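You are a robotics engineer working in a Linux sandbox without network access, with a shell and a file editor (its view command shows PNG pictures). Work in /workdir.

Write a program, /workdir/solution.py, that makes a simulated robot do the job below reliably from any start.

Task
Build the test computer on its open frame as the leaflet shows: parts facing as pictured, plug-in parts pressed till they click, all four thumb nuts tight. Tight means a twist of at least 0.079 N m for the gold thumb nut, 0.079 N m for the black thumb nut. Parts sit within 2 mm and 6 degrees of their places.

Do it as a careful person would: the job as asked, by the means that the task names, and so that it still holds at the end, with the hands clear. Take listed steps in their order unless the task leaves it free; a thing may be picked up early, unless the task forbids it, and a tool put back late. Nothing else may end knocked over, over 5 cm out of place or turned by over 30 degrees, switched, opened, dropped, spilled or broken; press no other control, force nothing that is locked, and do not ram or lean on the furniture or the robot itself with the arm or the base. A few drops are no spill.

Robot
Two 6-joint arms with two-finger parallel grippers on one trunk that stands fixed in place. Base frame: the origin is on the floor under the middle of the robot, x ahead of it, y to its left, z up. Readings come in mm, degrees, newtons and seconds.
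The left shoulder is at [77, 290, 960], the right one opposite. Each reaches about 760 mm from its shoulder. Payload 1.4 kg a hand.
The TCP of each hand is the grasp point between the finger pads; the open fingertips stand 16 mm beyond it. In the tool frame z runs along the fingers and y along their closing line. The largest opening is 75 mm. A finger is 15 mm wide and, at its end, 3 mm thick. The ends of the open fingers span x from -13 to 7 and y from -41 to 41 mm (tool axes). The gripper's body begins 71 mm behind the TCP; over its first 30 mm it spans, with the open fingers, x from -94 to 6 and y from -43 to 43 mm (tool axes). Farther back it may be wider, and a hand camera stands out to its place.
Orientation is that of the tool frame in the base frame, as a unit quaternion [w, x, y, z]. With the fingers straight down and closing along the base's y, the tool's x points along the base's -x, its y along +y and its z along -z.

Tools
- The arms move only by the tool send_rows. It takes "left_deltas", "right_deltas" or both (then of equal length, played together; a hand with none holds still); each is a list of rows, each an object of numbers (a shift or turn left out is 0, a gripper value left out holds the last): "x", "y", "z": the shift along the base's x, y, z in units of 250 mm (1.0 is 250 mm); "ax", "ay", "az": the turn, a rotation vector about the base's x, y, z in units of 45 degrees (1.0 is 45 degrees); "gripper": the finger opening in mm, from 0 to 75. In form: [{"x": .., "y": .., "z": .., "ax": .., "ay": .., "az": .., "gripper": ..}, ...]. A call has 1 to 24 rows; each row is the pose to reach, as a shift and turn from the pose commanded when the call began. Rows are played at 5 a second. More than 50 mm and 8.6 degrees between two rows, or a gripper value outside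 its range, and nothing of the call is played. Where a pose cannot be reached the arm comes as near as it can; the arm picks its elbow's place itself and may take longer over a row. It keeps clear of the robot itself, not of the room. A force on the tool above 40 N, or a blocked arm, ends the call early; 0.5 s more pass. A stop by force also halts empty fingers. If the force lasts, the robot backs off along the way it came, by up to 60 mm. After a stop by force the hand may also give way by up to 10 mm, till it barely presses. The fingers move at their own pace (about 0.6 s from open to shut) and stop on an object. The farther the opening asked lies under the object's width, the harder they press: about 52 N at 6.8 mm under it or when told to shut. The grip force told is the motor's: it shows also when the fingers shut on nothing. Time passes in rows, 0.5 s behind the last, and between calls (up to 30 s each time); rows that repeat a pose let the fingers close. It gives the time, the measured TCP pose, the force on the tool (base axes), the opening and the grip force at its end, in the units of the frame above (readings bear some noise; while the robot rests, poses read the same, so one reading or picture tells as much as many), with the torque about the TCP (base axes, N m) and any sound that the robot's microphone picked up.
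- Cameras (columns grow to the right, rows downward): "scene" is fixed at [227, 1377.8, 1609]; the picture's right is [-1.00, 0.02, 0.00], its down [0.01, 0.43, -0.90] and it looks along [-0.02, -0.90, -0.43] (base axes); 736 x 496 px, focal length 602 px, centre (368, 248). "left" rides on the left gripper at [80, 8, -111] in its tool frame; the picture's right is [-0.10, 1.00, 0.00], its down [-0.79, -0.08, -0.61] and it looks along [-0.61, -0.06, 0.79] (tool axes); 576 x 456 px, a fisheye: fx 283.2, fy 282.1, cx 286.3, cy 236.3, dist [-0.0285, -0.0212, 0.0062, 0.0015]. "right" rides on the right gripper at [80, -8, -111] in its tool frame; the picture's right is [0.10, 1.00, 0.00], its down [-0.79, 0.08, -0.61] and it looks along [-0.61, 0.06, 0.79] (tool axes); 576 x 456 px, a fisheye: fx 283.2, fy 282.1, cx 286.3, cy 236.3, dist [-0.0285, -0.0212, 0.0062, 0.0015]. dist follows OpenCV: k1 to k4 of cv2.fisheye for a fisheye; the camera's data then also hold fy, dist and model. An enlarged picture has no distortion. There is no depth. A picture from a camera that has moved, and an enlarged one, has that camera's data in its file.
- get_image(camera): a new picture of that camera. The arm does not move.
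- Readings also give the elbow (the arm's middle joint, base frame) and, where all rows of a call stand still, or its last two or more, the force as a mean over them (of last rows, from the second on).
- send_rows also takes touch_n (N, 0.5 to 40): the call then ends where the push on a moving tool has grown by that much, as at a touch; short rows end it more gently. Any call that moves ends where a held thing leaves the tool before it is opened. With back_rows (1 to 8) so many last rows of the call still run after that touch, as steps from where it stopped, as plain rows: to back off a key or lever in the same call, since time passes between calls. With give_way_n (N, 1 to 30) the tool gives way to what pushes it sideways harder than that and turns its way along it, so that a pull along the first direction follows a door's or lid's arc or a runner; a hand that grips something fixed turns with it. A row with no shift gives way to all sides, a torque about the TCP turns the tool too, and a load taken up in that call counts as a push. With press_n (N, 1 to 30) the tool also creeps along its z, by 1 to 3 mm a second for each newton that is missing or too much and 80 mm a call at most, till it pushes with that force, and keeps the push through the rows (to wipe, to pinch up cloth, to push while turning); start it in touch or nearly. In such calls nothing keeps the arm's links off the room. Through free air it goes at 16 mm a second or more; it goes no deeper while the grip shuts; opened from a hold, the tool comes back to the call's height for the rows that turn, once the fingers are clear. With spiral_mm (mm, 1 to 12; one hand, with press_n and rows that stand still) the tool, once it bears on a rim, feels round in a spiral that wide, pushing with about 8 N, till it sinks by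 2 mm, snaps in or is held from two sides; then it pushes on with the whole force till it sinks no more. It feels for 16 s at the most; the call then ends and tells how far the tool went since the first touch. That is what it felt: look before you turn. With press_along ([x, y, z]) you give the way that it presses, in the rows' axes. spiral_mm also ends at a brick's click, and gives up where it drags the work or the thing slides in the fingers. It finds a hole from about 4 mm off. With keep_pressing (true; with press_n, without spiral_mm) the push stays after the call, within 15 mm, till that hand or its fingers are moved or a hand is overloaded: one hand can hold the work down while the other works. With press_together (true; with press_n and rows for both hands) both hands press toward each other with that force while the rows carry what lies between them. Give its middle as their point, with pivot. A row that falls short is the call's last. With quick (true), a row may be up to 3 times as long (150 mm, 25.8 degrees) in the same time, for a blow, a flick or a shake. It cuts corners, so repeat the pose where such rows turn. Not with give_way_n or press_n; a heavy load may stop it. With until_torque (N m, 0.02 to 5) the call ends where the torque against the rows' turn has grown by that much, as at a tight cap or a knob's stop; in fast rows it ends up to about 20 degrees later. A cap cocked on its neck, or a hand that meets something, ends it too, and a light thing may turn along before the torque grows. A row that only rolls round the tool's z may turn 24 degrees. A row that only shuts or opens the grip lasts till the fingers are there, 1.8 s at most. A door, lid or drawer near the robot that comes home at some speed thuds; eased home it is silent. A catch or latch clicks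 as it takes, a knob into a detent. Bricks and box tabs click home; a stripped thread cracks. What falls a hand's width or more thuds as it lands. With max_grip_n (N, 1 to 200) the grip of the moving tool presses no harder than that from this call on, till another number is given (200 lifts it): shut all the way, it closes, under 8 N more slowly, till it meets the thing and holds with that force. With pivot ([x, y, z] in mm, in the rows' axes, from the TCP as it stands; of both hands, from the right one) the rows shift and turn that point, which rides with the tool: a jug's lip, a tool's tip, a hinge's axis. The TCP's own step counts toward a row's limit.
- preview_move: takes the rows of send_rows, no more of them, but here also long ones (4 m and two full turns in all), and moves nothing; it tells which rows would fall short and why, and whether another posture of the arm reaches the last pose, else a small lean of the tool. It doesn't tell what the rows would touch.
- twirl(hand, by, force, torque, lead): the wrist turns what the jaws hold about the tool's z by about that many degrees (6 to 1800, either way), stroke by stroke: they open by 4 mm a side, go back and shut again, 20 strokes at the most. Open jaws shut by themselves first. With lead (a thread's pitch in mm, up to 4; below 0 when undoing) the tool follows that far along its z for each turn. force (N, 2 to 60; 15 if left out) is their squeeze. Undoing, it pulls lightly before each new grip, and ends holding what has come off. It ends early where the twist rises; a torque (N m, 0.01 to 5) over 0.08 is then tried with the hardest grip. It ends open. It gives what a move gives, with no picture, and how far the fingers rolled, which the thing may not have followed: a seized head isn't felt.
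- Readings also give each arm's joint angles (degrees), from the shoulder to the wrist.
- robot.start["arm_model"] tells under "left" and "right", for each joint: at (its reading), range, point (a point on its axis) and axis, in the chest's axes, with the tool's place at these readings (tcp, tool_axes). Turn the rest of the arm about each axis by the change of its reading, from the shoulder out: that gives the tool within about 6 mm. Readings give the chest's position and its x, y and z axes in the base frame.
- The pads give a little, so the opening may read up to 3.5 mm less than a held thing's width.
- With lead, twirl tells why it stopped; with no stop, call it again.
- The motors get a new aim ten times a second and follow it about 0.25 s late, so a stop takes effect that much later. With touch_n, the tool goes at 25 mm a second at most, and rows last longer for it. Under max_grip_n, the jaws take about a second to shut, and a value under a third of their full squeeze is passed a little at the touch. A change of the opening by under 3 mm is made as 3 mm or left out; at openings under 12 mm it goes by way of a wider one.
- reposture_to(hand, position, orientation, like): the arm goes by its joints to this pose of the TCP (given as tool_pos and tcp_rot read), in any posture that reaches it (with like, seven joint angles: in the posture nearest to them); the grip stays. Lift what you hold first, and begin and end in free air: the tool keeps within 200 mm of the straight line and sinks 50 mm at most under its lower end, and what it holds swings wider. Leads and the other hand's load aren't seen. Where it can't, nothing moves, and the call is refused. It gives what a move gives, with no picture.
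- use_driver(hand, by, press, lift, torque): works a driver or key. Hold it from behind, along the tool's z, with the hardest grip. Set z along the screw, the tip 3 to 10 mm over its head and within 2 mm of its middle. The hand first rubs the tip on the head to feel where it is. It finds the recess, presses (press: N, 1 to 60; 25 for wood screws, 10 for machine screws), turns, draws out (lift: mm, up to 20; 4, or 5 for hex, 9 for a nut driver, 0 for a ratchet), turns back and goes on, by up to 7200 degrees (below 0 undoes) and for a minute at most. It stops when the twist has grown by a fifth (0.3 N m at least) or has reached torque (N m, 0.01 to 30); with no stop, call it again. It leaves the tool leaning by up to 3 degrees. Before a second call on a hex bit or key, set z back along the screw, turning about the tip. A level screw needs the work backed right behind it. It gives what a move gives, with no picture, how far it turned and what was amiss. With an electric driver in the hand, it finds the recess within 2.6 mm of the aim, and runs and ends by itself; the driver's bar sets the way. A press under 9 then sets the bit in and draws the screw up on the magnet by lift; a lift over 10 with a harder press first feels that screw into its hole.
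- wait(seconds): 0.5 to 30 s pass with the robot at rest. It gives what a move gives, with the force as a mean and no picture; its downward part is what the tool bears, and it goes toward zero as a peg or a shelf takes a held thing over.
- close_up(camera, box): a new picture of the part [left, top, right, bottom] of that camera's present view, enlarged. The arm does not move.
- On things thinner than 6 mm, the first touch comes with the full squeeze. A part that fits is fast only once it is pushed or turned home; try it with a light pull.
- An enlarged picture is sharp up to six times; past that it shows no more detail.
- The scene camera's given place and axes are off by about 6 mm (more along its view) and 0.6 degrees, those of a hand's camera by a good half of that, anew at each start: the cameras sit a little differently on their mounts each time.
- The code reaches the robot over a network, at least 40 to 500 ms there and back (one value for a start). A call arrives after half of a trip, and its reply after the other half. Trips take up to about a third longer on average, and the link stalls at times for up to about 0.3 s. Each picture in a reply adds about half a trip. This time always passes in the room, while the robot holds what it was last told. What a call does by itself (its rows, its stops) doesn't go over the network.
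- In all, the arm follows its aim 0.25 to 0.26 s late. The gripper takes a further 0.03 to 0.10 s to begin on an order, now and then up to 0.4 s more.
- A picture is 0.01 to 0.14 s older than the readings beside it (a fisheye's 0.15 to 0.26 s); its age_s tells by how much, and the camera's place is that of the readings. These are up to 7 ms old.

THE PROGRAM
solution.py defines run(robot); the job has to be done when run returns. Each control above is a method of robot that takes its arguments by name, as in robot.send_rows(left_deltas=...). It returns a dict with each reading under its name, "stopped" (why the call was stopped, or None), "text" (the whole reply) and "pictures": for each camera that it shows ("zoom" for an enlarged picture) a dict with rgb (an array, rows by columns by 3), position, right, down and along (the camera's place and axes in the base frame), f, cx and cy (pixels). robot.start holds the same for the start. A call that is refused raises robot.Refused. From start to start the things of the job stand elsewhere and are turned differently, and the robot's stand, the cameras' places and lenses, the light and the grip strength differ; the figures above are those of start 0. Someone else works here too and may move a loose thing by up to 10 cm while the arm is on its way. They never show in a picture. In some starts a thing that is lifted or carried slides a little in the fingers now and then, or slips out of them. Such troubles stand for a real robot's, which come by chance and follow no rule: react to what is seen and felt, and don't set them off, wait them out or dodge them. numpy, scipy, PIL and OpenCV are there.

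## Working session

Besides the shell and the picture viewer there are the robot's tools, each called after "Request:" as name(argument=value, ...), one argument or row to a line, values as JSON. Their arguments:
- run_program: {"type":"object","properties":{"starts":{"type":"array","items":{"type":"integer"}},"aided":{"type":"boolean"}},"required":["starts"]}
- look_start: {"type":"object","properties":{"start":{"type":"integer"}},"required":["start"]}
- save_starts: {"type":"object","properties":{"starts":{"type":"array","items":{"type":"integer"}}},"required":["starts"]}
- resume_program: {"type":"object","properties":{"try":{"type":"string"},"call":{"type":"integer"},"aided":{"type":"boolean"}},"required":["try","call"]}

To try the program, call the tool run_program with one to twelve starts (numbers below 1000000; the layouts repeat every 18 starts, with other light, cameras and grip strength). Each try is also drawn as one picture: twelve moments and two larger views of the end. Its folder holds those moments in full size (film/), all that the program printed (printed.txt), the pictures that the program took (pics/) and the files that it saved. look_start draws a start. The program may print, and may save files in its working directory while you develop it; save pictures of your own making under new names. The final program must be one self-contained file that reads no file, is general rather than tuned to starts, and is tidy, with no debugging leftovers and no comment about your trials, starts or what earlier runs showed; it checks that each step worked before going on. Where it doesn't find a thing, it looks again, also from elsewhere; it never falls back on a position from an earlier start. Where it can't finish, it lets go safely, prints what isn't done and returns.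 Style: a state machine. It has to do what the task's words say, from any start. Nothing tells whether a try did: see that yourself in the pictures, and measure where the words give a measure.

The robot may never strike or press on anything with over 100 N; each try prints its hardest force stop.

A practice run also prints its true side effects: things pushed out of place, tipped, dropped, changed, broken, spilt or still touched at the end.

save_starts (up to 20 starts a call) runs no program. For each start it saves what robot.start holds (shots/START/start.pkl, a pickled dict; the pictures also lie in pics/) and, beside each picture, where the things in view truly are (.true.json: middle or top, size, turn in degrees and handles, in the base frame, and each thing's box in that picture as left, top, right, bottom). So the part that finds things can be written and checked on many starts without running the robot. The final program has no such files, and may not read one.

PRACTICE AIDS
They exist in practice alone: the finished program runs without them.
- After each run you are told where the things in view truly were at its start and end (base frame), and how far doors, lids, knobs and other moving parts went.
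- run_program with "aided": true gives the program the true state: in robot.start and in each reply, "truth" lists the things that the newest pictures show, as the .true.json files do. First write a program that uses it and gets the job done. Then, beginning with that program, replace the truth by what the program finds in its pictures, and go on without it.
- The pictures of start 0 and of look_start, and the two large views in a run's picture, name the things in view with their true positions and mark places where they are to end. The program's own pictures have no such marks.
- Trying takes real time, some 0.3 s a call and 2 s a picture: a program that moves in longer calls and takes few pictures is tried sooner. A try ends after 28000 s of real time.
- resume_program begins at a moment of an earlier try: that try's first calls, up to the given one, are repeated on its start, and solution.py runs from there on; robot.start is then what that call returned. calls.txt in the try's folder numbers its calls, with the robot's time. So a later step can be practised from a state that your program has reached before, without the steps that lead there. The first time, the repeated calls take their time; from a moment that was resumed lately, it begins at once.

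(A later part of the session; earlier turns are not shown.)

```bash
cd /workdir && cat src/j_job.py
```

```text
# ------------------------------------------------------------------- the job

class Job:
    """The build as a state machine. Each state is a method that gives the name of the next one."""

    PATIENCE, PRESSES = 12, 6

    def __init__(self, robot):
        self.robot, self.scene = robot, Scene(robot)
        self.skills = Skills(self.scene)
        self.planner, self.arms = self.skills.planner, self.scene.arms
        self.steps = seats(self.scene.computer)
        self.goal = self.thing = self.move = self.hand = self.berth = self.failed = None
        self.pulls, self.lookouts, self.coaxings, self.examinations, self.start_afresh = 8, -1, 0, 0, False
        self.state, self.troubles, self.searches = "survey", 0, 0
        self.shunned, self.set_aside, self.pressed_again = [], [], []

    def advance(self):
        try:
            self.state = getattr(self, self.state)()
        except Exception as trouble:
            print(f"Trouble in '{self.state}': {trouble}")
            trace("why", trouble, (Trouble, self.robot.Refused))
            self.troubles, self.failed = self.troubles + 1, self.state
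            self.state = "recover" if self.troubles < self.PATIENCE else "finish"

    def survey(self):
        for arm in self.arms:
            self.skills.park(arm)
        for arm, outlook in itertools.product(self.arms, OUTLOOKS):
            self.skills.look_from(arm, outlook, first=True)
        return "choose"

    def choose(self):
        """Takes up the next step of the leaflet, once the frame stands within easy reach."""
        if self.loosened():
            return "press_again"
        if not self.steps:
            return "finish"
        self.goal = self.steps[0]
        if self.scene.computer.local is None or (self.searches < 3 and self.strays()):
            return "search"
        if self.lookouts < 2 * len(NOOKS) - 1 and len(self.scene.placed()) < len(self.scene.things):
            return "search"
        if any(arm.load and (self.start_afresh or not self.pulls and arm.load.name != self.goal.name) for arm in self.arms):
            self.goal = Aside(None)
            return self.decide([])
        self.start_afresh = False
        if self.pulls:
            return "arrange"
        things = [thing for thing in self.scene.named(self.goal.name) if thing.local is not None]
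        for thing in things:
            if thing.hand is None and not (thing.certain or lies_flat(thing) or self.examinations > 6):
                self.thing = thing
                return "examine"
            if thing.hand is None and gap(thing.pose, self.skills.place(self.goal))[0] < 9 + self.goal.rim * self.goal.plugged:
                self.thing = thing
                if self.goal.screwed or self.goal.fast:
                    return "accept" if self.goal.fast else "tighten"
                self.goal.align(thing)
                across, heights = self.skills.miss(thing, self.goal)
                if self.goal.plugged and self.goal.holds(norm(across), *heights) and self.goal.presses < self.PRESSES:
                    return "press"
        return self.decide(things) if things else "search"

    def unclicked(self):
        """How many of the fitted plug-in parts have not clicked, or have popped out again."""
        return sum(seat.plugged for seat in self.scene.fitted) - self.scene.ear.clicks

    def loosened(self):
        """Whether a fitted part has popped out and the hands are free to see to it."""
        free = self.scene.computer.local is not None and not any(arm.load for arm in self.arms)
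        return free and self.scene.ear.popped is not None and self.unclicked() > 0 and len(self.pressed_again) < 10

    def strays(self):
        """The things that have gone missing since they were seen."""
        return [thing for thing in self.scene.things if thing.local is None and thing.last is not None]

    def decide(self, things):
        """Plans for the one of some things that is easiest to bring to the goal."""
        held = [arm.load for arm in self.arms if arm.load is not None]
        moves = [(self.planner.plan(thing, self.goal, self.shunned), thing) for thing in held or things]
        self.move, self.thing = min(moves, key=lambda entry: entry[0].cost if entry[0] else np.inf)
        trace("choose", self.thing.name, *((self.move.action, self.move.arm.side, self.move.cost, self.move.opening, (self.move.place @ self.move.grasp)[:3, 2], self.move.place[:3, 3]) if self.move else ()))
        return self.move.action if self.move else "shed" if held else "coax"

    def arrange(self):
        """Clears the way for the frame and plans the next pull at it."""
        computer = self.scene.computer
        self.berth = self.planner.berth() if self.berth is None else self.berth
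        lane = self.planner.lane(self.berth, 22.0)
        things = [thing for thing in self.scene.placed() if thing is not computer and self.scene.is_loose(thing)
                  and lane.distance(apply(thing.pose, thing.shape.corners)).min() <= (-22.0 if thing.shape.radius > 40 else 0.0)]
        if self.planner.remoteness(computer.pose, self.berth) > (25.0 if self.berth[0, 3] < 460 else 12.0) or any(arm.load for arm in self.arms):
            if things and self.troubles < 3 or any(arm.load for arm in self.arms):
                self.goal = Aside(Relief([(lane, pose()), *self.planner.reserved()]))
                return self.decide(things)
            self.move = self.planner.pull(self.berth)
            trace("pull", gap(computer.pose, self.berth), *((self.move.arm.side, self.move.shift, self.move.grasp[:3, 3]) if self.move else ()))
            if self.move is not None:
                self.pulls -= 1
                return "draw"
        self.pulls = 0
        return "choose"

    def draw(self):
        self.skills.draw(self.move)
        return "choose"

    def search(self):
        """Looks round for what is missing: first where a thing was last, then from another place each time."""
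        self.searches += 1
        if self.searches > 44:
            raise Trouble(f"no {self.goal.name} is to be seen")
        if self.strays() and self.searches % 12 in (1, 2):
            self.skills.look_over(self.strays()[0], (0, 50, -50)[self.searches % 3])
        else:
            self.lookouts += 1
            rounds, k = divmod(self.lookouts // 2, len(NOOKS + OUTLOOKS))
            (x, y, z), yaw, pitch = (NOOKS + OUTLOOKS)[k]
            self.skills.look_from(self.arms[self.lookouts % 2], ((x, y - 25 * (rounds % 3), z), yaw + 15 * (rounds % 3), pitch))
        return "choose"

    def examine(self):
        """Finds out which way round the fan stands."""
        self.examinations += 1
        self.skills.examine(self.thing, (30, 0, -30)[self.examinations % 3])
        return "choose"

    def coax(self):
        """Plans for a thing that no grasp fits."""
        self.coaxings += 1
        self.move = Coaxer(self.planner).plan(self.thing) if self.thing.hand is None and self.coaxings < 40 else None
        if self.move is None:
            return "make_room"
        trace("coax", self.thing.name, self.move.action, self.move.arm.side, self.move.cost, self.move.opening, self.move.shift, self.move.place[:3, 3])
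        return self.move.action

    def make_room(self):
        """Sets aside the nearest part that hems a thing in."""
        def apart(other):
            return other.shape.distance(apply(inverse(other.pose) @ self.thing.pose, self.thing.shape.corners)).min()

        others = [other for other in self.scene.placed() if other not in (self.thing, self.scene.computer, *self.set_aside)]
        for other in sorted(others, key=apart) if self.thing.hand is None else ():
            self.move = self.planner.plan(other, Aside(None), self.shunned) if apart(other) < 45 else None
            if self.move is not None:
                self.thing = other
                self.set_aside.append(other)
                return "pick"
        raise Trouble(f"the {self.thing.name} cannot be got hold of")

    def drag(self):
        self.skills.drag(self.move, self.thing)
        return "choose"

    def shove(self):
        self.skills.shove(self.move, self.thing)
        return "choose"

    def tip_up(self):
        self.skills.tip_up(self.move, self.thing)
        return "choose"

    def pick(self):
        self.skills.pick(self.move, self.thing)
        return "choose"

    def put_down(self):
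        self.skills.put_down(self.move)
        return "choose"

    def shed(self):
        self.skills.shed(next(arm for arm in self.arms if arm.load))
        return "choose"

    def hand_over(self):
        self.skills.hand_over(self.move, self.thing)
        return "choose"

    def deliver(self):
        if isinstance(self.goal, Aside):
            return "put_down"
        self.goal.local, self.hand = inverse(self.scene.computer.pose) @ self.move.place, self.move.arm
        if self.goal.screwed:
            self.skills.fasten(self.move, self.goal)
            return "tighten"
        self.goal.presses = 0
        self.skills.fit(self.move, self.goal)
        return "check"

    def tighten(self):
        self.hand = self.skills.tighten(self.thing, self.goal)
        return "check"

    def check(self):
        """A part is done when it is seen in its place and, if it is to, has clicked or got tight."""
        seat = self.goal
        across, low, high = self.skills.inspect(self.hand, self.thing, seat)
        if seat.plugged and not seat.fast and seat.holds(across, low, high) and seat.presses < self.PRESSES:
            weak = seat.forces and seat.hardest < max(seat.forces)
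            if seat.name == "fan" and seat.presses == 2:
                self.thing.certain = False
                return "choose"
            return "refit" if weak and low > 4.0 and not seat.presses else "press"
        if not seat.fast and (across > 2.0 or high > min(2.0, 0.52 * seat.rim) or low + high > seat.rim):
            if across == np.inf:
                self.thing.forget()
            raise Trouble(f"the {self.thing.name} does not sit right")
        return "accept"

    def accept(self):
        self.skills.join(self.thing, self.steps.pop(0))
        self.troubles, self.searches, self.coaxings, self.shunned, self.set_aside = 0, 0, 0, [], []
        return "choose"

    def refit(self):
        self.goal.presses += 1
        self.move = self.planner.plan(self.thing, self.goal)
        if self.move is not None:
            self.hand = self.move.arm
            self.skills.refit(self.move, self.thing, self.goal)
        return "check" if self.thing.local is not None else "choose"

    def press(self):
        if self.loosened():
            return "press_again"
        try:
            self.hand = self.skills.press(self.thing, self.goal)
        finally:
            self.goal.presses += 1
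        return "check"

    def press_again(self):
        """Presses the fitted part that is most likely the one that has popped out."""
        def unlikeliness(seat):
            top = apply(self.skills.place(seat), self.scene.fitted[seat].kind.crown)
            return norm(top - self.scene.ear.popped) + 60.0 * self.pressed_again.count(seat)

        seat = min((seat for seat in self.scene.fitted if seat.plugged), key=unlikeliness)
        seat.presses = min(self.pressed_again.count(seat), 2)
        self.pressed_again.append(seat)
        self.skills.press_again(seat)
        if self.unclicked() <= 0:
            self.pressed_again = []
        return "choose"

    def recover(self):
        """Gets the hands clear and has the next try go another way."""
        if self.move is not None and self.failed in ("pick", "hand_over", "draw"):
            self.shunned.append((self.move.arm, self.move.grasp))
        for arm in self.arms:
            self.skills.get_clear(arm)
        self.start_afresh = self.troubles % 2 == 0
        if any(arm.load and not self.scene.look_at(arm, arm.load, SLIDING, SLIPPED, 0.33 + 0.12 * self.start_afresh) for arm in self.arms):
            return "shed"
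        lying = self.thing is not None and self.thing.local is not None and self.thing.hand is None
        return "review" if lying and self.failed in ("pick", "drag", "shove", "tip_up") else "choose"

    def review(self):
        """Looks what a mishap has done to a thing and its neighbours."""
        self.scene.distrust(self.thing.middle)
        self.skills.look_over(self.thing, (0, 40, -40)[self.troubles % 3])
        return "choose"

    def finish(self):
        """Leaves the hands empty and clear of everything."""
        for arm in sorted(self.arms, key=lambda arm: arm.load is None):
                if self.steps:
                    self.skills.get_clear(arm)
                if arm.load is not None:
                    self.skills.lay_down(arm)
                self.skills.park(arm)
        for step in self.steps:
            print(f"Not done: the {step.name}")
        if self.unclicked() > 0:
            print(f"Not done: {self.unclicked()} of the plug-in parts sit in their sockets but were not heard to click home")


def run(robot):
    job = Job(robot)
    while job.state is not None:
        job.advance()
```

```bash
cd /workdir && cat m.py | head -30; ./m.py 3 560 runs/064_start38/m165.jpg runs/064_start38/m166.jpg runs/064_start38/m167.jpg runs/064_start38/m168.jpg runs/064_start38/m173.jpg runs/064_start38/m178.jpg; grep -n "def \|^class " src/i_skills.py
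```

```text
#!/usr/bin/env python3
"""m.py cols width [r] files... -> /tmp/a.png"""
import sys,os
from PIL import Image, ImageDraw
c,w=int(sys.argv[1]),int(sys.argv[2]); f=sys.argv[3:]; rot=f[0]=='r'
if rot: f=f[1:]
I=[Image.open(n).convert('RGB') for n in f]
I=[i.resize((w,round(i.height*w/i.width)),Image.LANCZOS) for i in I]
h=max(i.height for i in I); W=Image.new('RGB',(c*w,h*((len(I)+c-1)//c)))
for k,i in enumerate(I):
    if rot: i=i.rotate(180)
    ImageDraw.Draw(i).text((3,2),os.path.basename(f[k])[:-4],fill=(255,255,0))
    W.paste(i,((k%c)*w,(k//c)*h))
W.save(os.environ.get('O','/tmp/a.png'))
5:class Seat:
11:    def __init__(self, computer, name, local, rim, way="laid", early=0.0, lee=0.0):
17:    def poses(self, kind):
21:    def align(self, thing):
25:    def holds(self, across, low, high):
29:    def options(self, planner, thing, grasps):
47:class Aside:
52:    def __init__(self, banned):
55:    def options(self, planner, thing, grasps):
62:def seats(computer):
64:    def on_board(x, y, z):
91:class Skills:
94:    def __init__(self, scene):
99:    def other(self, arm):
102:    def travel(self, arm, q):
109:    def go(self, arm, tool):
112:    def park(self, arm):
116:    def make_way(self, arm):
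120:    def look_from(self, arm, outlook, first=False):
137:    def look_over(self, thing, swing):
148:    def examine(self, fan, swing):
161:    def get_clear(self, arm):
174:    def lay_down(self, arm):
182:    def shed(self, arm):
206:    def pick(self, move, thing):
211:    def take(self, move, thing):
228:    def headroom(self, thing, grasp):
233:    def close_on(self, arm, thing, grasp, width):
244:    def pinch(self, arm, thing, grasp, width, back):
267:    def check_hold(self, arm):
272:    def lose(self, arm):
277:    def let_go(self, arm, opening, spread=(1.0, 1.0, 1.0, 1.5, 1.5, 2.0)):
283:    def put_down(self, move):
296:    def hand_over(self, move, thing):
315:    def draw(self, move):
340:    def drag(self, move, thing):
362:    def shove(self, move, thing):
382:    def tip_up(self, move, thing):
408:    def find_again(self, arm, thing):
416:    def hidden(self, arm, thing):
420:    def ease(self, arm):
423:    def withdraw(self, arm, height=40.0):
428:    def place(self, seat):
431:    def miss(self, thing, seat):
437:    def sight_in(self, arm, thing, seat):
455:    def call_witness(self, thing):
467:    def watch(self, arm, thing, seat):
472:    def hover(self, arm, thing, seat):
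485:    def lower(self, arm, thing, seat, height):
490:    def bear_down(self, arm, thing, seat, force):
495:    def inside(self, thing, seat):
501:    def carry_to(self, arm, thing, seat):
503:        def over():
518:    def feel_in(self, arm, thing, seat, radius):
529:    def look_in_touch(self, arm, thing, seat):
536:    def insert(self, arm, thing, seat, radius):
552:    def press_home(self, arm, thing, seat):
561:    def fit(self, move, seat):
570:    def refit(self, move, thing, seat):
578:    def leave(self, move, seat):
583:    def retire(self, arm, thing, seat, height):
590:    def expect(self, thing, seat):
598:    def press(self, thing, seat):
602:        def leaning():
625:    def force_home(self, arm, thing, seat, upright, tips, way):
631:        def drift():
634:        def righted():
648:    def settle(self, arm, target, back):
657:    def orbit(self, arm, tool, middle, relief, elbow):
666:    def start_nut(self, arm, thing, seat):
684:    def strokes(self, arm, thing, seat):
695:    def fasten(self, move, seat):
705:    def tighten(self, thing, seat):
707:        def worth(option):
738:    def stand_round(self, arm, thing, seat, tool):
757:    def inspect(self, arm, thing, seat):
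766:    def join(self, thing, seat):
773:    def reshape(self):
779:    def press_again(self, seat):
```

View /tmp/a.png

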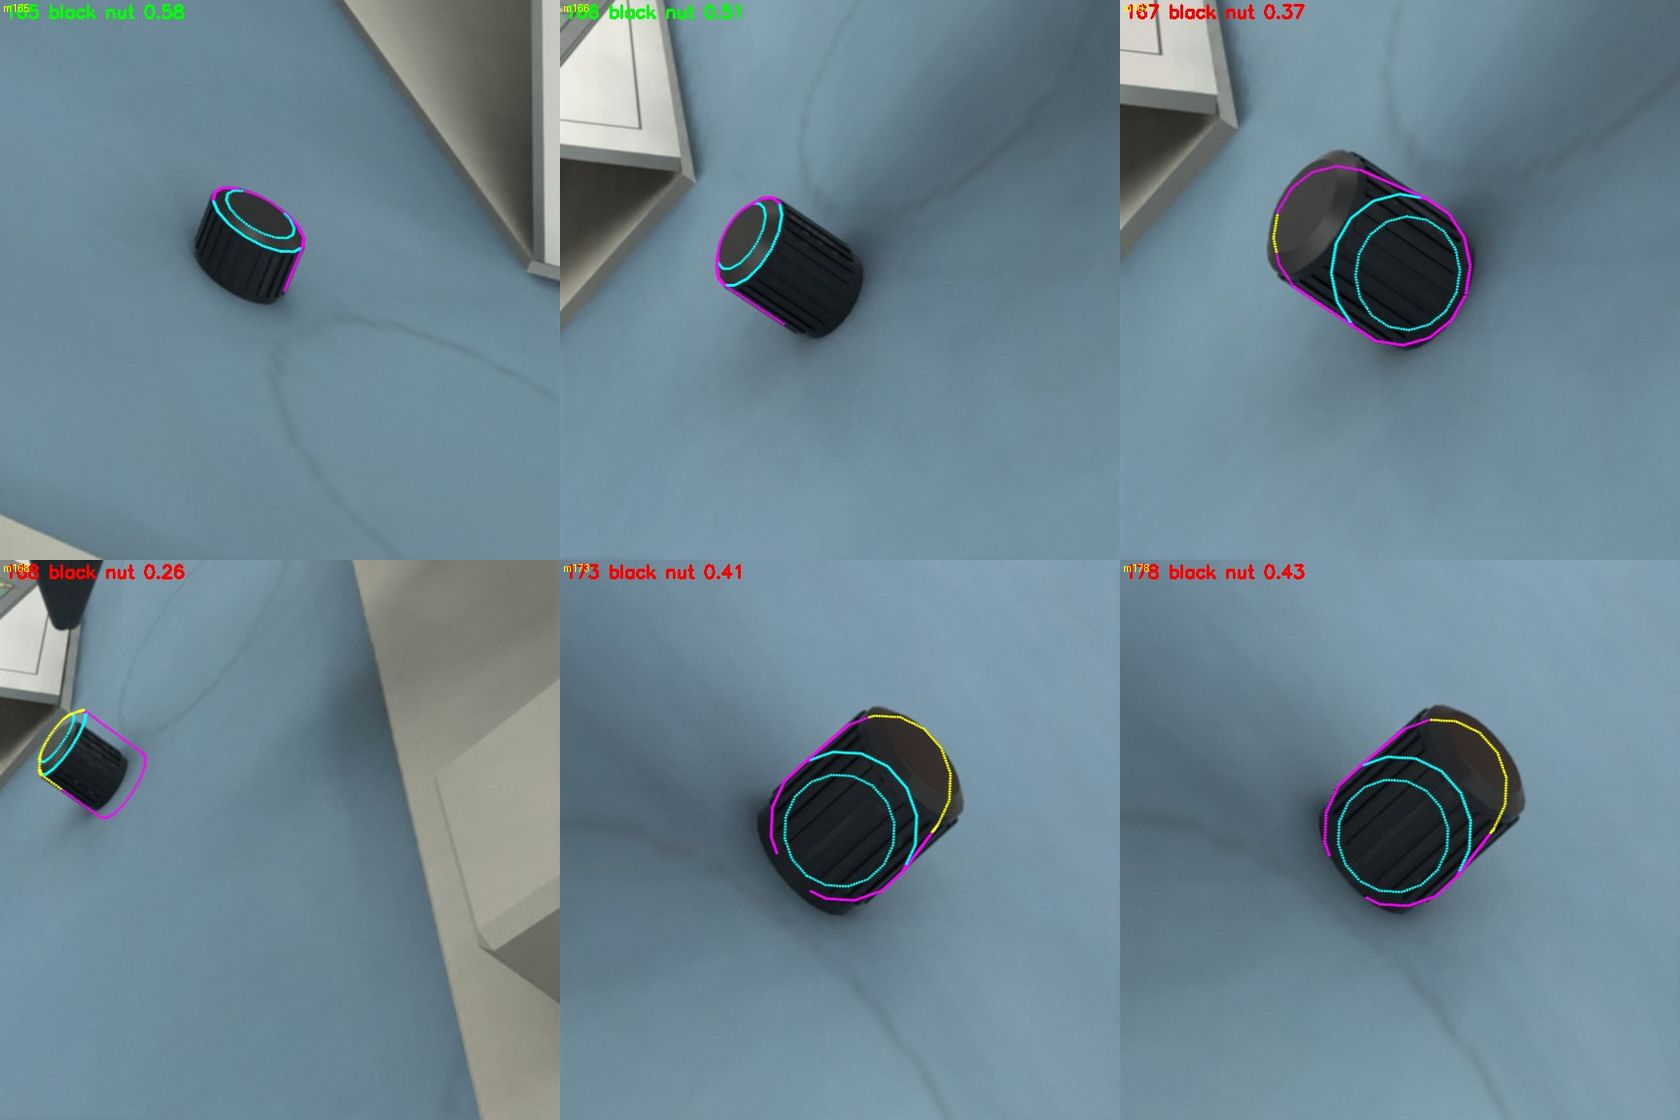

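```bash
cd /workdir && sed -n 91,426p src/i_skills.py
```

```text
class Skills:
    """What the hands can do, each with a check that it worked."""

    def __init__(self, scene):
        self.scene, self.planner, self.arms = scene, Planner(scene), scene.arms

    # ---- moving and looking

    def other(self, arm):
        return self.arms[arm is self.arms[0]]

    def travel(self, arm, q):
        arm.watching = False
        if self.scene.bench.local is None or not arm.oriented:
            arm.follow([q])
        else:
            arm.follow(self.planner.way(arm, q), 40.0 if arm.load is None else 30.0 if arm.load.shape.radius > 20 else 16.0)

    def go(self, arm, tool):
        self.travel(arm, within_range(arm.calibration.exact(tool)))

    def park(self, arm):
        if np.abs(arm.goal - arm.resting).max() > 1.0:
            self.travel(arm, arm.resting)

    def make_way(self, arm):
        """Sends the other arm out of the way."""
        self.park(self.other(arm))

    def look_from(self, arm, outlook, first=False):
        (x, y, z), yaw, pitch = outlook
        mirror = arm.chain.mirror
        self.make_way(arm)
        if self.scene.bench.local is not None:
            ground = self.scene.relief().maps[-1].take(Relief.cells(np.array([x, y * mirror])))
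            z = max(z, ground + 45.0 + 2.0 * (0 if arm.load is None else arm.load.shape.radius))
        self.travel(arm, within_range(arm.chain.joints(pose((x, y * mirror, z), hand_axes(yaw * mirror, pitch)))))
        if arm.load is None and arm.opening < 70:
            arm.grip(75)
        if not arm.oriented:
            self.scene.calibrate(arm)
        if first:
            self.scene.orient(arm)
        if arm.oriented:
            self.scene.scan(arm)

    def look_over(self, thing, swing):
        """Scans the surroundings of a thing, or of the place where it was lost, with the nearer hand."""
        point = thing.last[:3, 3] if thing.local is None else thing.middle
        arm = min(self.arms, key=lambda arm: norm((point - arm.chain.base)[:2]))
        way = (point - arm.chain.base) * (1, 1, 0)
        x, y, _ = arm.chain.base + unit(way) * np.clip(norm(way), 330, 500)
        yaw, pitch = math.degrees(math.atan2(way[1], way[0])) + swing, np.interp(norm(way), (420, 600), (5, 22))
        self.look_from(arm, ((max(x, 330), y * arm.chain.mirror, BENCH_TOP + 195), yaw * arm.chain.mirror, pitch))
        if thing.local is None:
            self.scene.look_back(arm, thing)

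    def examine(self, fan, swing):
        """Looks the standing fan in the face."""
        for arm in sorted(self.arms, key=lambda arm: norm((fan.middle - arm.chain.base)[:2])):
            self.make_way(arm)
            path = self.planner.vantage(arm, fan, fan.middle, rz(swing) @ fan.pose[:3, 0])
            if path is not None:
                arm.grip(75)
                arm.follow(path)
                view = self.scene.zoom(arm, apply(fan.pose, fan.shape.corners), 20.0)
                if not self.scene.measure(arm, view, fan, SETTLED, NUDGED, 0.38):
                    return fan.forget()
                return self.scene.turn_fan(view, fan)

    def get_clear(self, arm):
        """Brings a hand up out of whatever it was at, and finds out whether it still holds its load."""
        if arm.load is not None:
            arm.grip(0)
            if not arm.holds(arm.load.width):
                self.lose(arm)
        if arm.load is None and 3 < arm.opening < 70:
            arm.grip(arm.opening + 5)
        inward = unit((arm.chain.base - arm.tool[:3, 3]) * (1, 1, 0))
        for way in (UP, -arm.tool[:3, 2], unit(UP + inward)) if arm.tool[2, 3] < BENCH_TOP + 185 else ():
            with contextlib.suppress(Trouble):
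                return arm.slide(shifted(arm.tool, 45.0 * way), 8.0)

    def lay_down(self, arm):
        """Leaves a held thing on a free place, if it can be, as it lies best."""
        move = self.planner.plan(arm.load, Aside(None))
        if move is None or move.action == "hand_over":
            self.shed(arm)
        else:
            self.put_down(move)

    def shed(self, arm):
        """Lays down a load that may hang any way from the fingers, along an arc that folds it back."""
        radius, base, relief = arm.load.shape.radius, arm.chain.base, self.scene.relief()
        spots = [spot for share in (1.3, 0.8, 0.3) for spot in self.planner.free_spots(relief, share * radius)
                 if 300 < norm((spot - base)[:2]) < 460]
        if not spots:
            raise Trouble(f"there is no room to lay the {arm.load.name} down")
        way, length = unit((spots[0] - base) * (1, 1, 0)), min(2.0 * radius - 10.0, 120.0)
        start = pose(spots[0] + (TIP + 3.0) * UP - 0.5 * length * way, hand_axes(math.degrees(math.atan2(way[1], way[0])), 0))
        self.make_way(arm)
        self.withdraw(arm, max(BENCH_TOP + 150.0 + length - arm.tool[2, 3], 0.0))
        self.go(arm, raised(start, 140.0 + length))
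        for height in np.linspace(length, 0, math.ceil(length / 10) + 1):
            aim = shifted(start, height * UP + math.sqrt(length ** 2 - height ** 2) * way)
            arm.slide(aim)
            if arm.tool[2, 3] > aim[2, 3] + 16.0:
                break
        self.ease(arm)
        arm.grip(arm.load.width + 25.0)
        self.lose(arm)
        self.withdraw(arm, 60.0)

    # ---- taking and leaving

    def pick(self, move, thing):
        if self.take(move, thing):
            move.arm.slide(raised(move.arm.tool, 35.0), 8.0)
            self.check_hold(move.arm)

    def take(self, move, thing):
        """Takes hold of a thing, unless it turns out to lie otherwise than planned. Gives whether it did."""
        arm, scene = move.arm, self.scene
        self.make_way(arm)
        arm.grip(move.opening)
        self.go(arm, thing.pose @ move.grasp @ backed(STAND_OFF))
        if not self.find_again(arm, thing):
            return False
        grasp = one_grasp(thing.kind, move.grasp, move.width)
        costs, rooms = self.planner.standing_costs(grasp, scene.grounded(thing)[None], scene.relief(thing), steep=0.0)
        if not np.isfinite(costs[0, self.arms.index(arm), 0]):
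            return False
        if abs(move.width + 2 * Relief.GAPS[rooms[0, 0]] - move.opening) > 1:
            arm.grip(move.width + 2 * Relief.GAPS[rooms[0, 0]])
        self.close_on(arm, thing, move.grasp, move.width)
        return True

    def headroom(self, thing, grasp):
        """How far to raise a grasp so that the fingers are over the thing."""
        tips = apply(thing.pose @ grasp, (0, 0, TIP))
        return max(apply(thing.pose, thing.shape.corners)[:, 2].max() - tips[2] + 18.0, 35.0)

    def close_on(self, arm, thing, grasp, width):
        """Brings the open fingers round a thing and takes it."""
        before, near = (thing.pose @ grasp @ backed(distance) for distance in (32.0, 12.0))
        arm.follow(arm.line(arm.tool, before) + arm.line(before, near), 12.0)
        self.pinch(arm, thing, grasp, width, -10.0 * near[:3, 2])
        held = inverse(thing.pose) @ arm.tool
        square = turn(np.degrees(np.cross(held[:3, 1], grasp[:3, 1]))) if thing.kind.repeats <= 4 else np.eye(3)
        held = pose(held[:3, 3] + grasp[:3, 1] * ((grasp[:3, 3] - held[:3, 3]) @ grasp[:3, 1]), square @ held[:3, :3])
        thing.put(inverse(held), variances((1.1, 0.4, 1.0, 1.0, 1.5, 1.0)), arm)
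        arm.load, thing.width = thing, width

    def pinch(self, arm, thing, grasp, width, back):
        depth, blocked = min(1.0, 0.06 * np.ptp(thing.shape.corners, axis=0).min() + 0.3), 0
        for attempt in range(7):
            arm.approach(thing.pose @ grasp, back)
            if attempt == 0 and not (self.scene.look_at(arm, thing, STILL, SLIPPED if thing.hand else NUDGED) or self.hidden(arm, thing)):
                raise Trouble(f"the {thing.name} is not between the fingers")
            miss = (inverse(thing.pose @ grasp) @ arm.tool)[:3, 3]
            trace("close_on miss", miss)
            if np.all(np.abs(miss) < np.array([1.5, 1.5, depth]) * (1 + 0.15 * attempt)):
                break
            if miss[2] < -4.5:
                blocked += 1
                if blocked == 3:
                    raise Trouble(f"the fingers do not get round the {thing.name}")
                above = grasp @ backed(4.0 - miss[2])
                self.settle(arm, lambda: thing.pose @ above, back)
                self.scene.look_at(arm, thing, UNSURE if thing.hand else SETTLED)
        arm.grip(0)
        trace("gripped", arm.opening, width)
        if not arm.holds(width) or arm.opening > width + 2.5:
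            arm.grip(width + 12)
            raise Trouble(f"the fingers shut to {arm.opening:.0f} mm on the {thing.name}")

    def check_hold(self, arm):
        thing = arm.load
        if not arm.holds(thing.width):
            raise Trouble(f"the {thing.name} slipped out of the fingers")

    def lose(self, arm):
        self.scene.distrust(arm.load.middle)
        arm.load.forget()
        arm.load = None

    def let_go(self, arm, opening, spread=(1.0, 1.0, 1.0, 1.5, 1.5, 2.0)):
        thing, place = arm.load, arm.load.pose
        arm.grip(opening)
        thing.put(place, variances(spread))
        arm.load = None

    def put_down(self, move):
        arm, thing = move.arm, move.arm.load
        self.make_way(arm)
        self.go(arm, raised(move.place, 22.0) @ inverse(thing.local))
        self.check_hold(arm)
        self.scene.look_at(arm, thing, SLIDING, SLIPPED)
        arm.approach(raised(move.place, 4.0) @ inverse(thing.local), 10.0 * UP)
        arm.slide(raised(move.place, -2.5) @ inverse(thing.local), 2.5)
        self.ease(arm)
        self.let_go(arm, move.opening)
        thing.local = settled(thing.kind, thing.local, apply(move.place, thing.shape.corners)[:, 2].min())
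        arm.slide(raised(arm.tool @ backed(STAND_OFF), 3.0), 8.0)

    def hand_over(self, move, thing):
        giver, taker, scene = thing.hand, move.arm, self.scene
        self.make_way(giver)
        self.go(giver, move.place @ inverse(thing.local))
        self.check_hold(giver)
        scene.look_at(giver, thing, SLIDING, SLIPPED)
        taker.grip(move.opening)
        self.go(taker, thing.pose @ move.grasp @ backed(STAND_OFF))
        if not scene.look_at(taker, thing, UNSURE, SLIPPED):
            raise Trouble(f"the {taker.side} hand does not see the {thing.name} in the other one")
        width = thing.width
        self.close_on(taker, thing, move.grasp, move.width)
        giver.load = None
        taker.slide(taker.tool)
        giver.grip(width + 14)
        giver.slide(giver.tool @ backed(STAND_OFF), 10.0)
        self.park(giver)
        self.check_hold(taker)

    def draw(self, move):
        """Draws the frame along by one of its studs, taking some of its weight."""
        arm, scene, frame = move.arm, self.scene, self.scene.computer
        self.make_way(arm)
        self.go(arm, raised(frame.pose @ move.grasp, 35.0))
        if not scene.look_at(arm, frame, STANDING, NUDGED):
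            frame.forget()
            raise Trouble("the frame is not where it was")
        arm.grip(move.opening)
        arm.slide(raised(frame.pose @ move.grasp, 12.0))
        self.pinch(arm, frame, move.grasp, move.width, 10.0 * UP)
        start, tips = arm.tool, (0, 0, TIP - 4)
        with contextlib.suppress(Trouble):
            arm.haul(arm.line(start, shifted(start, move.shift)), 10.0 * unit(move.shift) + 8.0 * UP, tips)
        trace("drawn", move.shift, apply(arm.tool, tips) - apply(start, tips), gap(start, arm.tool), arm.force, arm.opening)
        arm.push(arm.tool, np.zeros(3), tips)
        shift = (apply(arm.tool, tips) - apply(start, tips)) * (1, 1, 0)
        stud = min(STUDS, key=lambda stud: norm(move.grasp[:2, 3] - stud))
        frame.put(towed(frame, apply(frame.pose, (*stud, 0)), shift)[-1], variances((6, 6, 0.2, 0.1, 0.1, 5)))
        arm.grip(move.opening)
        self.withdraw(arm, 60.0)
        arm.grip(75)
        if not scene.measure(arm, scene.picture(arm), frame):
            frame.forget()

    def drag(self, move, thing):
        """Slides a thing along under the fingertips."""
        arm, tips = move.arm, np.array([0.0, 0.0, TIP])
        self.make_way(arm)
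        arm.grip(move.opening)
        self.go(arm, raised(thing.pose @ move.grasp, 30.0))
        if not self.find_again(arm, thing):
            return
        self.settle(arm, lambda: raised(thing.pose @ move.grasp, 4.0), 10.0 * UP)
        arm.slide(raised(thing.pose @ move.grasp, -1.0), 2.5)
        force = min(4.0 if thing.shape.radius < 20 else 6.0, 0.47 * arm.strength(arm.posture.q, tips))
        arm.push(arm.tool, -force * UP, tips)
        start, end = arm.tool, move.place @ move.grasp
        end[2, 3] = start[2, 3]
        arm.haul(arm.line(start, end), force * (0.45 * unit(move.shift) - UP), tips)
        trace("dragged", move.shift, apply(arm.tool, tips) - apply(start, tips), arm.force)
        arm.push(arm.tool, np.zeros(3), tips)
        self.withdraw(arm, 45.0)
        thing.put(move.place, variances((8, 8, 1.0, 1.5, 1.5, 10)))
        if not self.scene.look_at(arm, thing, least=0.47):
            thing.forget()

    def shove(self, move, thing):
        """Pushes a thing along from the side with the shut fingertips."""
        arm, tips = move.arm, np.array([0.0, 0.0, TIP])
        self.make_way(arm)
        arm.grip(0)
        self.go(arm, raised(thing.pose @ move.grasp, self.headroom(thing, move.grasp)))
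        if not self.find_again(arm, thing):
            return
        start = thing.pose @ move.grasp
        self.settle(arm, lambda: raised(start, 12.0), 10.0 * UP)
        arm.slide(start, 4.0)
        arm.haul(arm.line(start, shifted(start, move.shift)), 1.2 * unit(move.shift), tips)
        trace("shoved", move.shift, apply(arm.tool, tips) - apply(start, tips), arm.force)
        arm.slide(shifted(arm.tool, -3.0 * unit(move.shift)), 3.0)
        self.withdraw(arm, self.headroom(thing, move.grasp) + 10.0)
        arm.grip(75)
        thing.put(move.place, variances((8, 8, 2.0, 3.0, 3.0, 10)))
        if not self.scene.look_at(arm, thing, least=0.5):
            thing.forget()

    def tip_up(self, move, thing):
        """Pushes the flat fan against a tray's edge and rolls it up on end over that edge."""
        arm, wall, tips = move.arm, move.place, np.array([0.0, 0.0, TIP])
        tools, forces = tipping_path(move.grasp)
        self.make_way(arm)
        arm.grip(move.opening)
        self.go(arm, raised(wall @ shifted(tools[0], (-22, 0, 0)), 40.0))
        if not self.find_again(arm, thing):
            return
        self.scene.turn_fan(self.scene.zoom(arm, apply(thing.pose, thing.shape.corners)), thing)
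        outermost = apply(inverse(wall) @ thing.pose, thing.shape.corners)[:, 0].min()
        arm.approach(wall @ shifted(tools[0], (outermost + 76.0, 0, 0)), 25.0 * UP)
        tools, forces = wall @ tools, forces @ wall[:3, :3].T
        arm.haul(arm.line(arm.tool, tools[0]), 0.5 * forces[0], tips)
        arm.push(tools[0], forces[0], tips)
        trace("against", (inverse(tools[0]) @ arm.tool)[:3, 3], arm.force)
        arm.haul([arm.calibration.exact(tool) for tool in tools], forces, tips)
        trace("tipped", (inverse(tools[-1]) @ arm.tool)[:3, 3], arm.force)
        arm.push(arm.tool, np.zeros(3), tips)
        self.withdraw(arm, 45.0)
        arm.grip(75)
        lying = max(SQUARE_TURNS, key=lambda axes: np.sum(axes * (inverse(wall) @ thing.pose)[:3, :3]))
        thing.put(wall @ pose((8.5, 0, 40), ry(90) @ lying), variances((3, 5, 2, 3, 5, 4), wall[:3, :3]))
        if not self.scene.look_at(arm, thing, least=0.47):
            thing.forget()

    def find_again(self, arm, thing):
        """Whether a thing on the bench still lies much as it did, as far as the camera can tell."""
        before, wobbly = thing.pose, self.scene.is_loose(thing) and (thing.shape.radius > 25 or thing.last is not None)
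        if not (self.scene.look_at(arm, thing, SETTLED, NUDGED + TOPPLED * wobbly, 0.38) or self.hidden(arm, thing)):
            thing.forget()
            return False
        return gap(before, thing.pose)[0] < 15 and not (thing.shape.radius < 20 and self.scene.reconsider(arm, thing))

    def hidden(self, arm, thing):
        arm.lens.eye = arm.eye
        return self.scene.exposure(arm.lens, thing) < 0.35

    def ease(self, arm):
        arm.push(arm.tool, -2.0 * UP, apply(arm.load.local, arm.load.shape.middle), 3)

    def withdraw(self, arm, height=40.0):
        arm.slide(raised(arm.tool, height), 8.0)

    # ---- fitting
```

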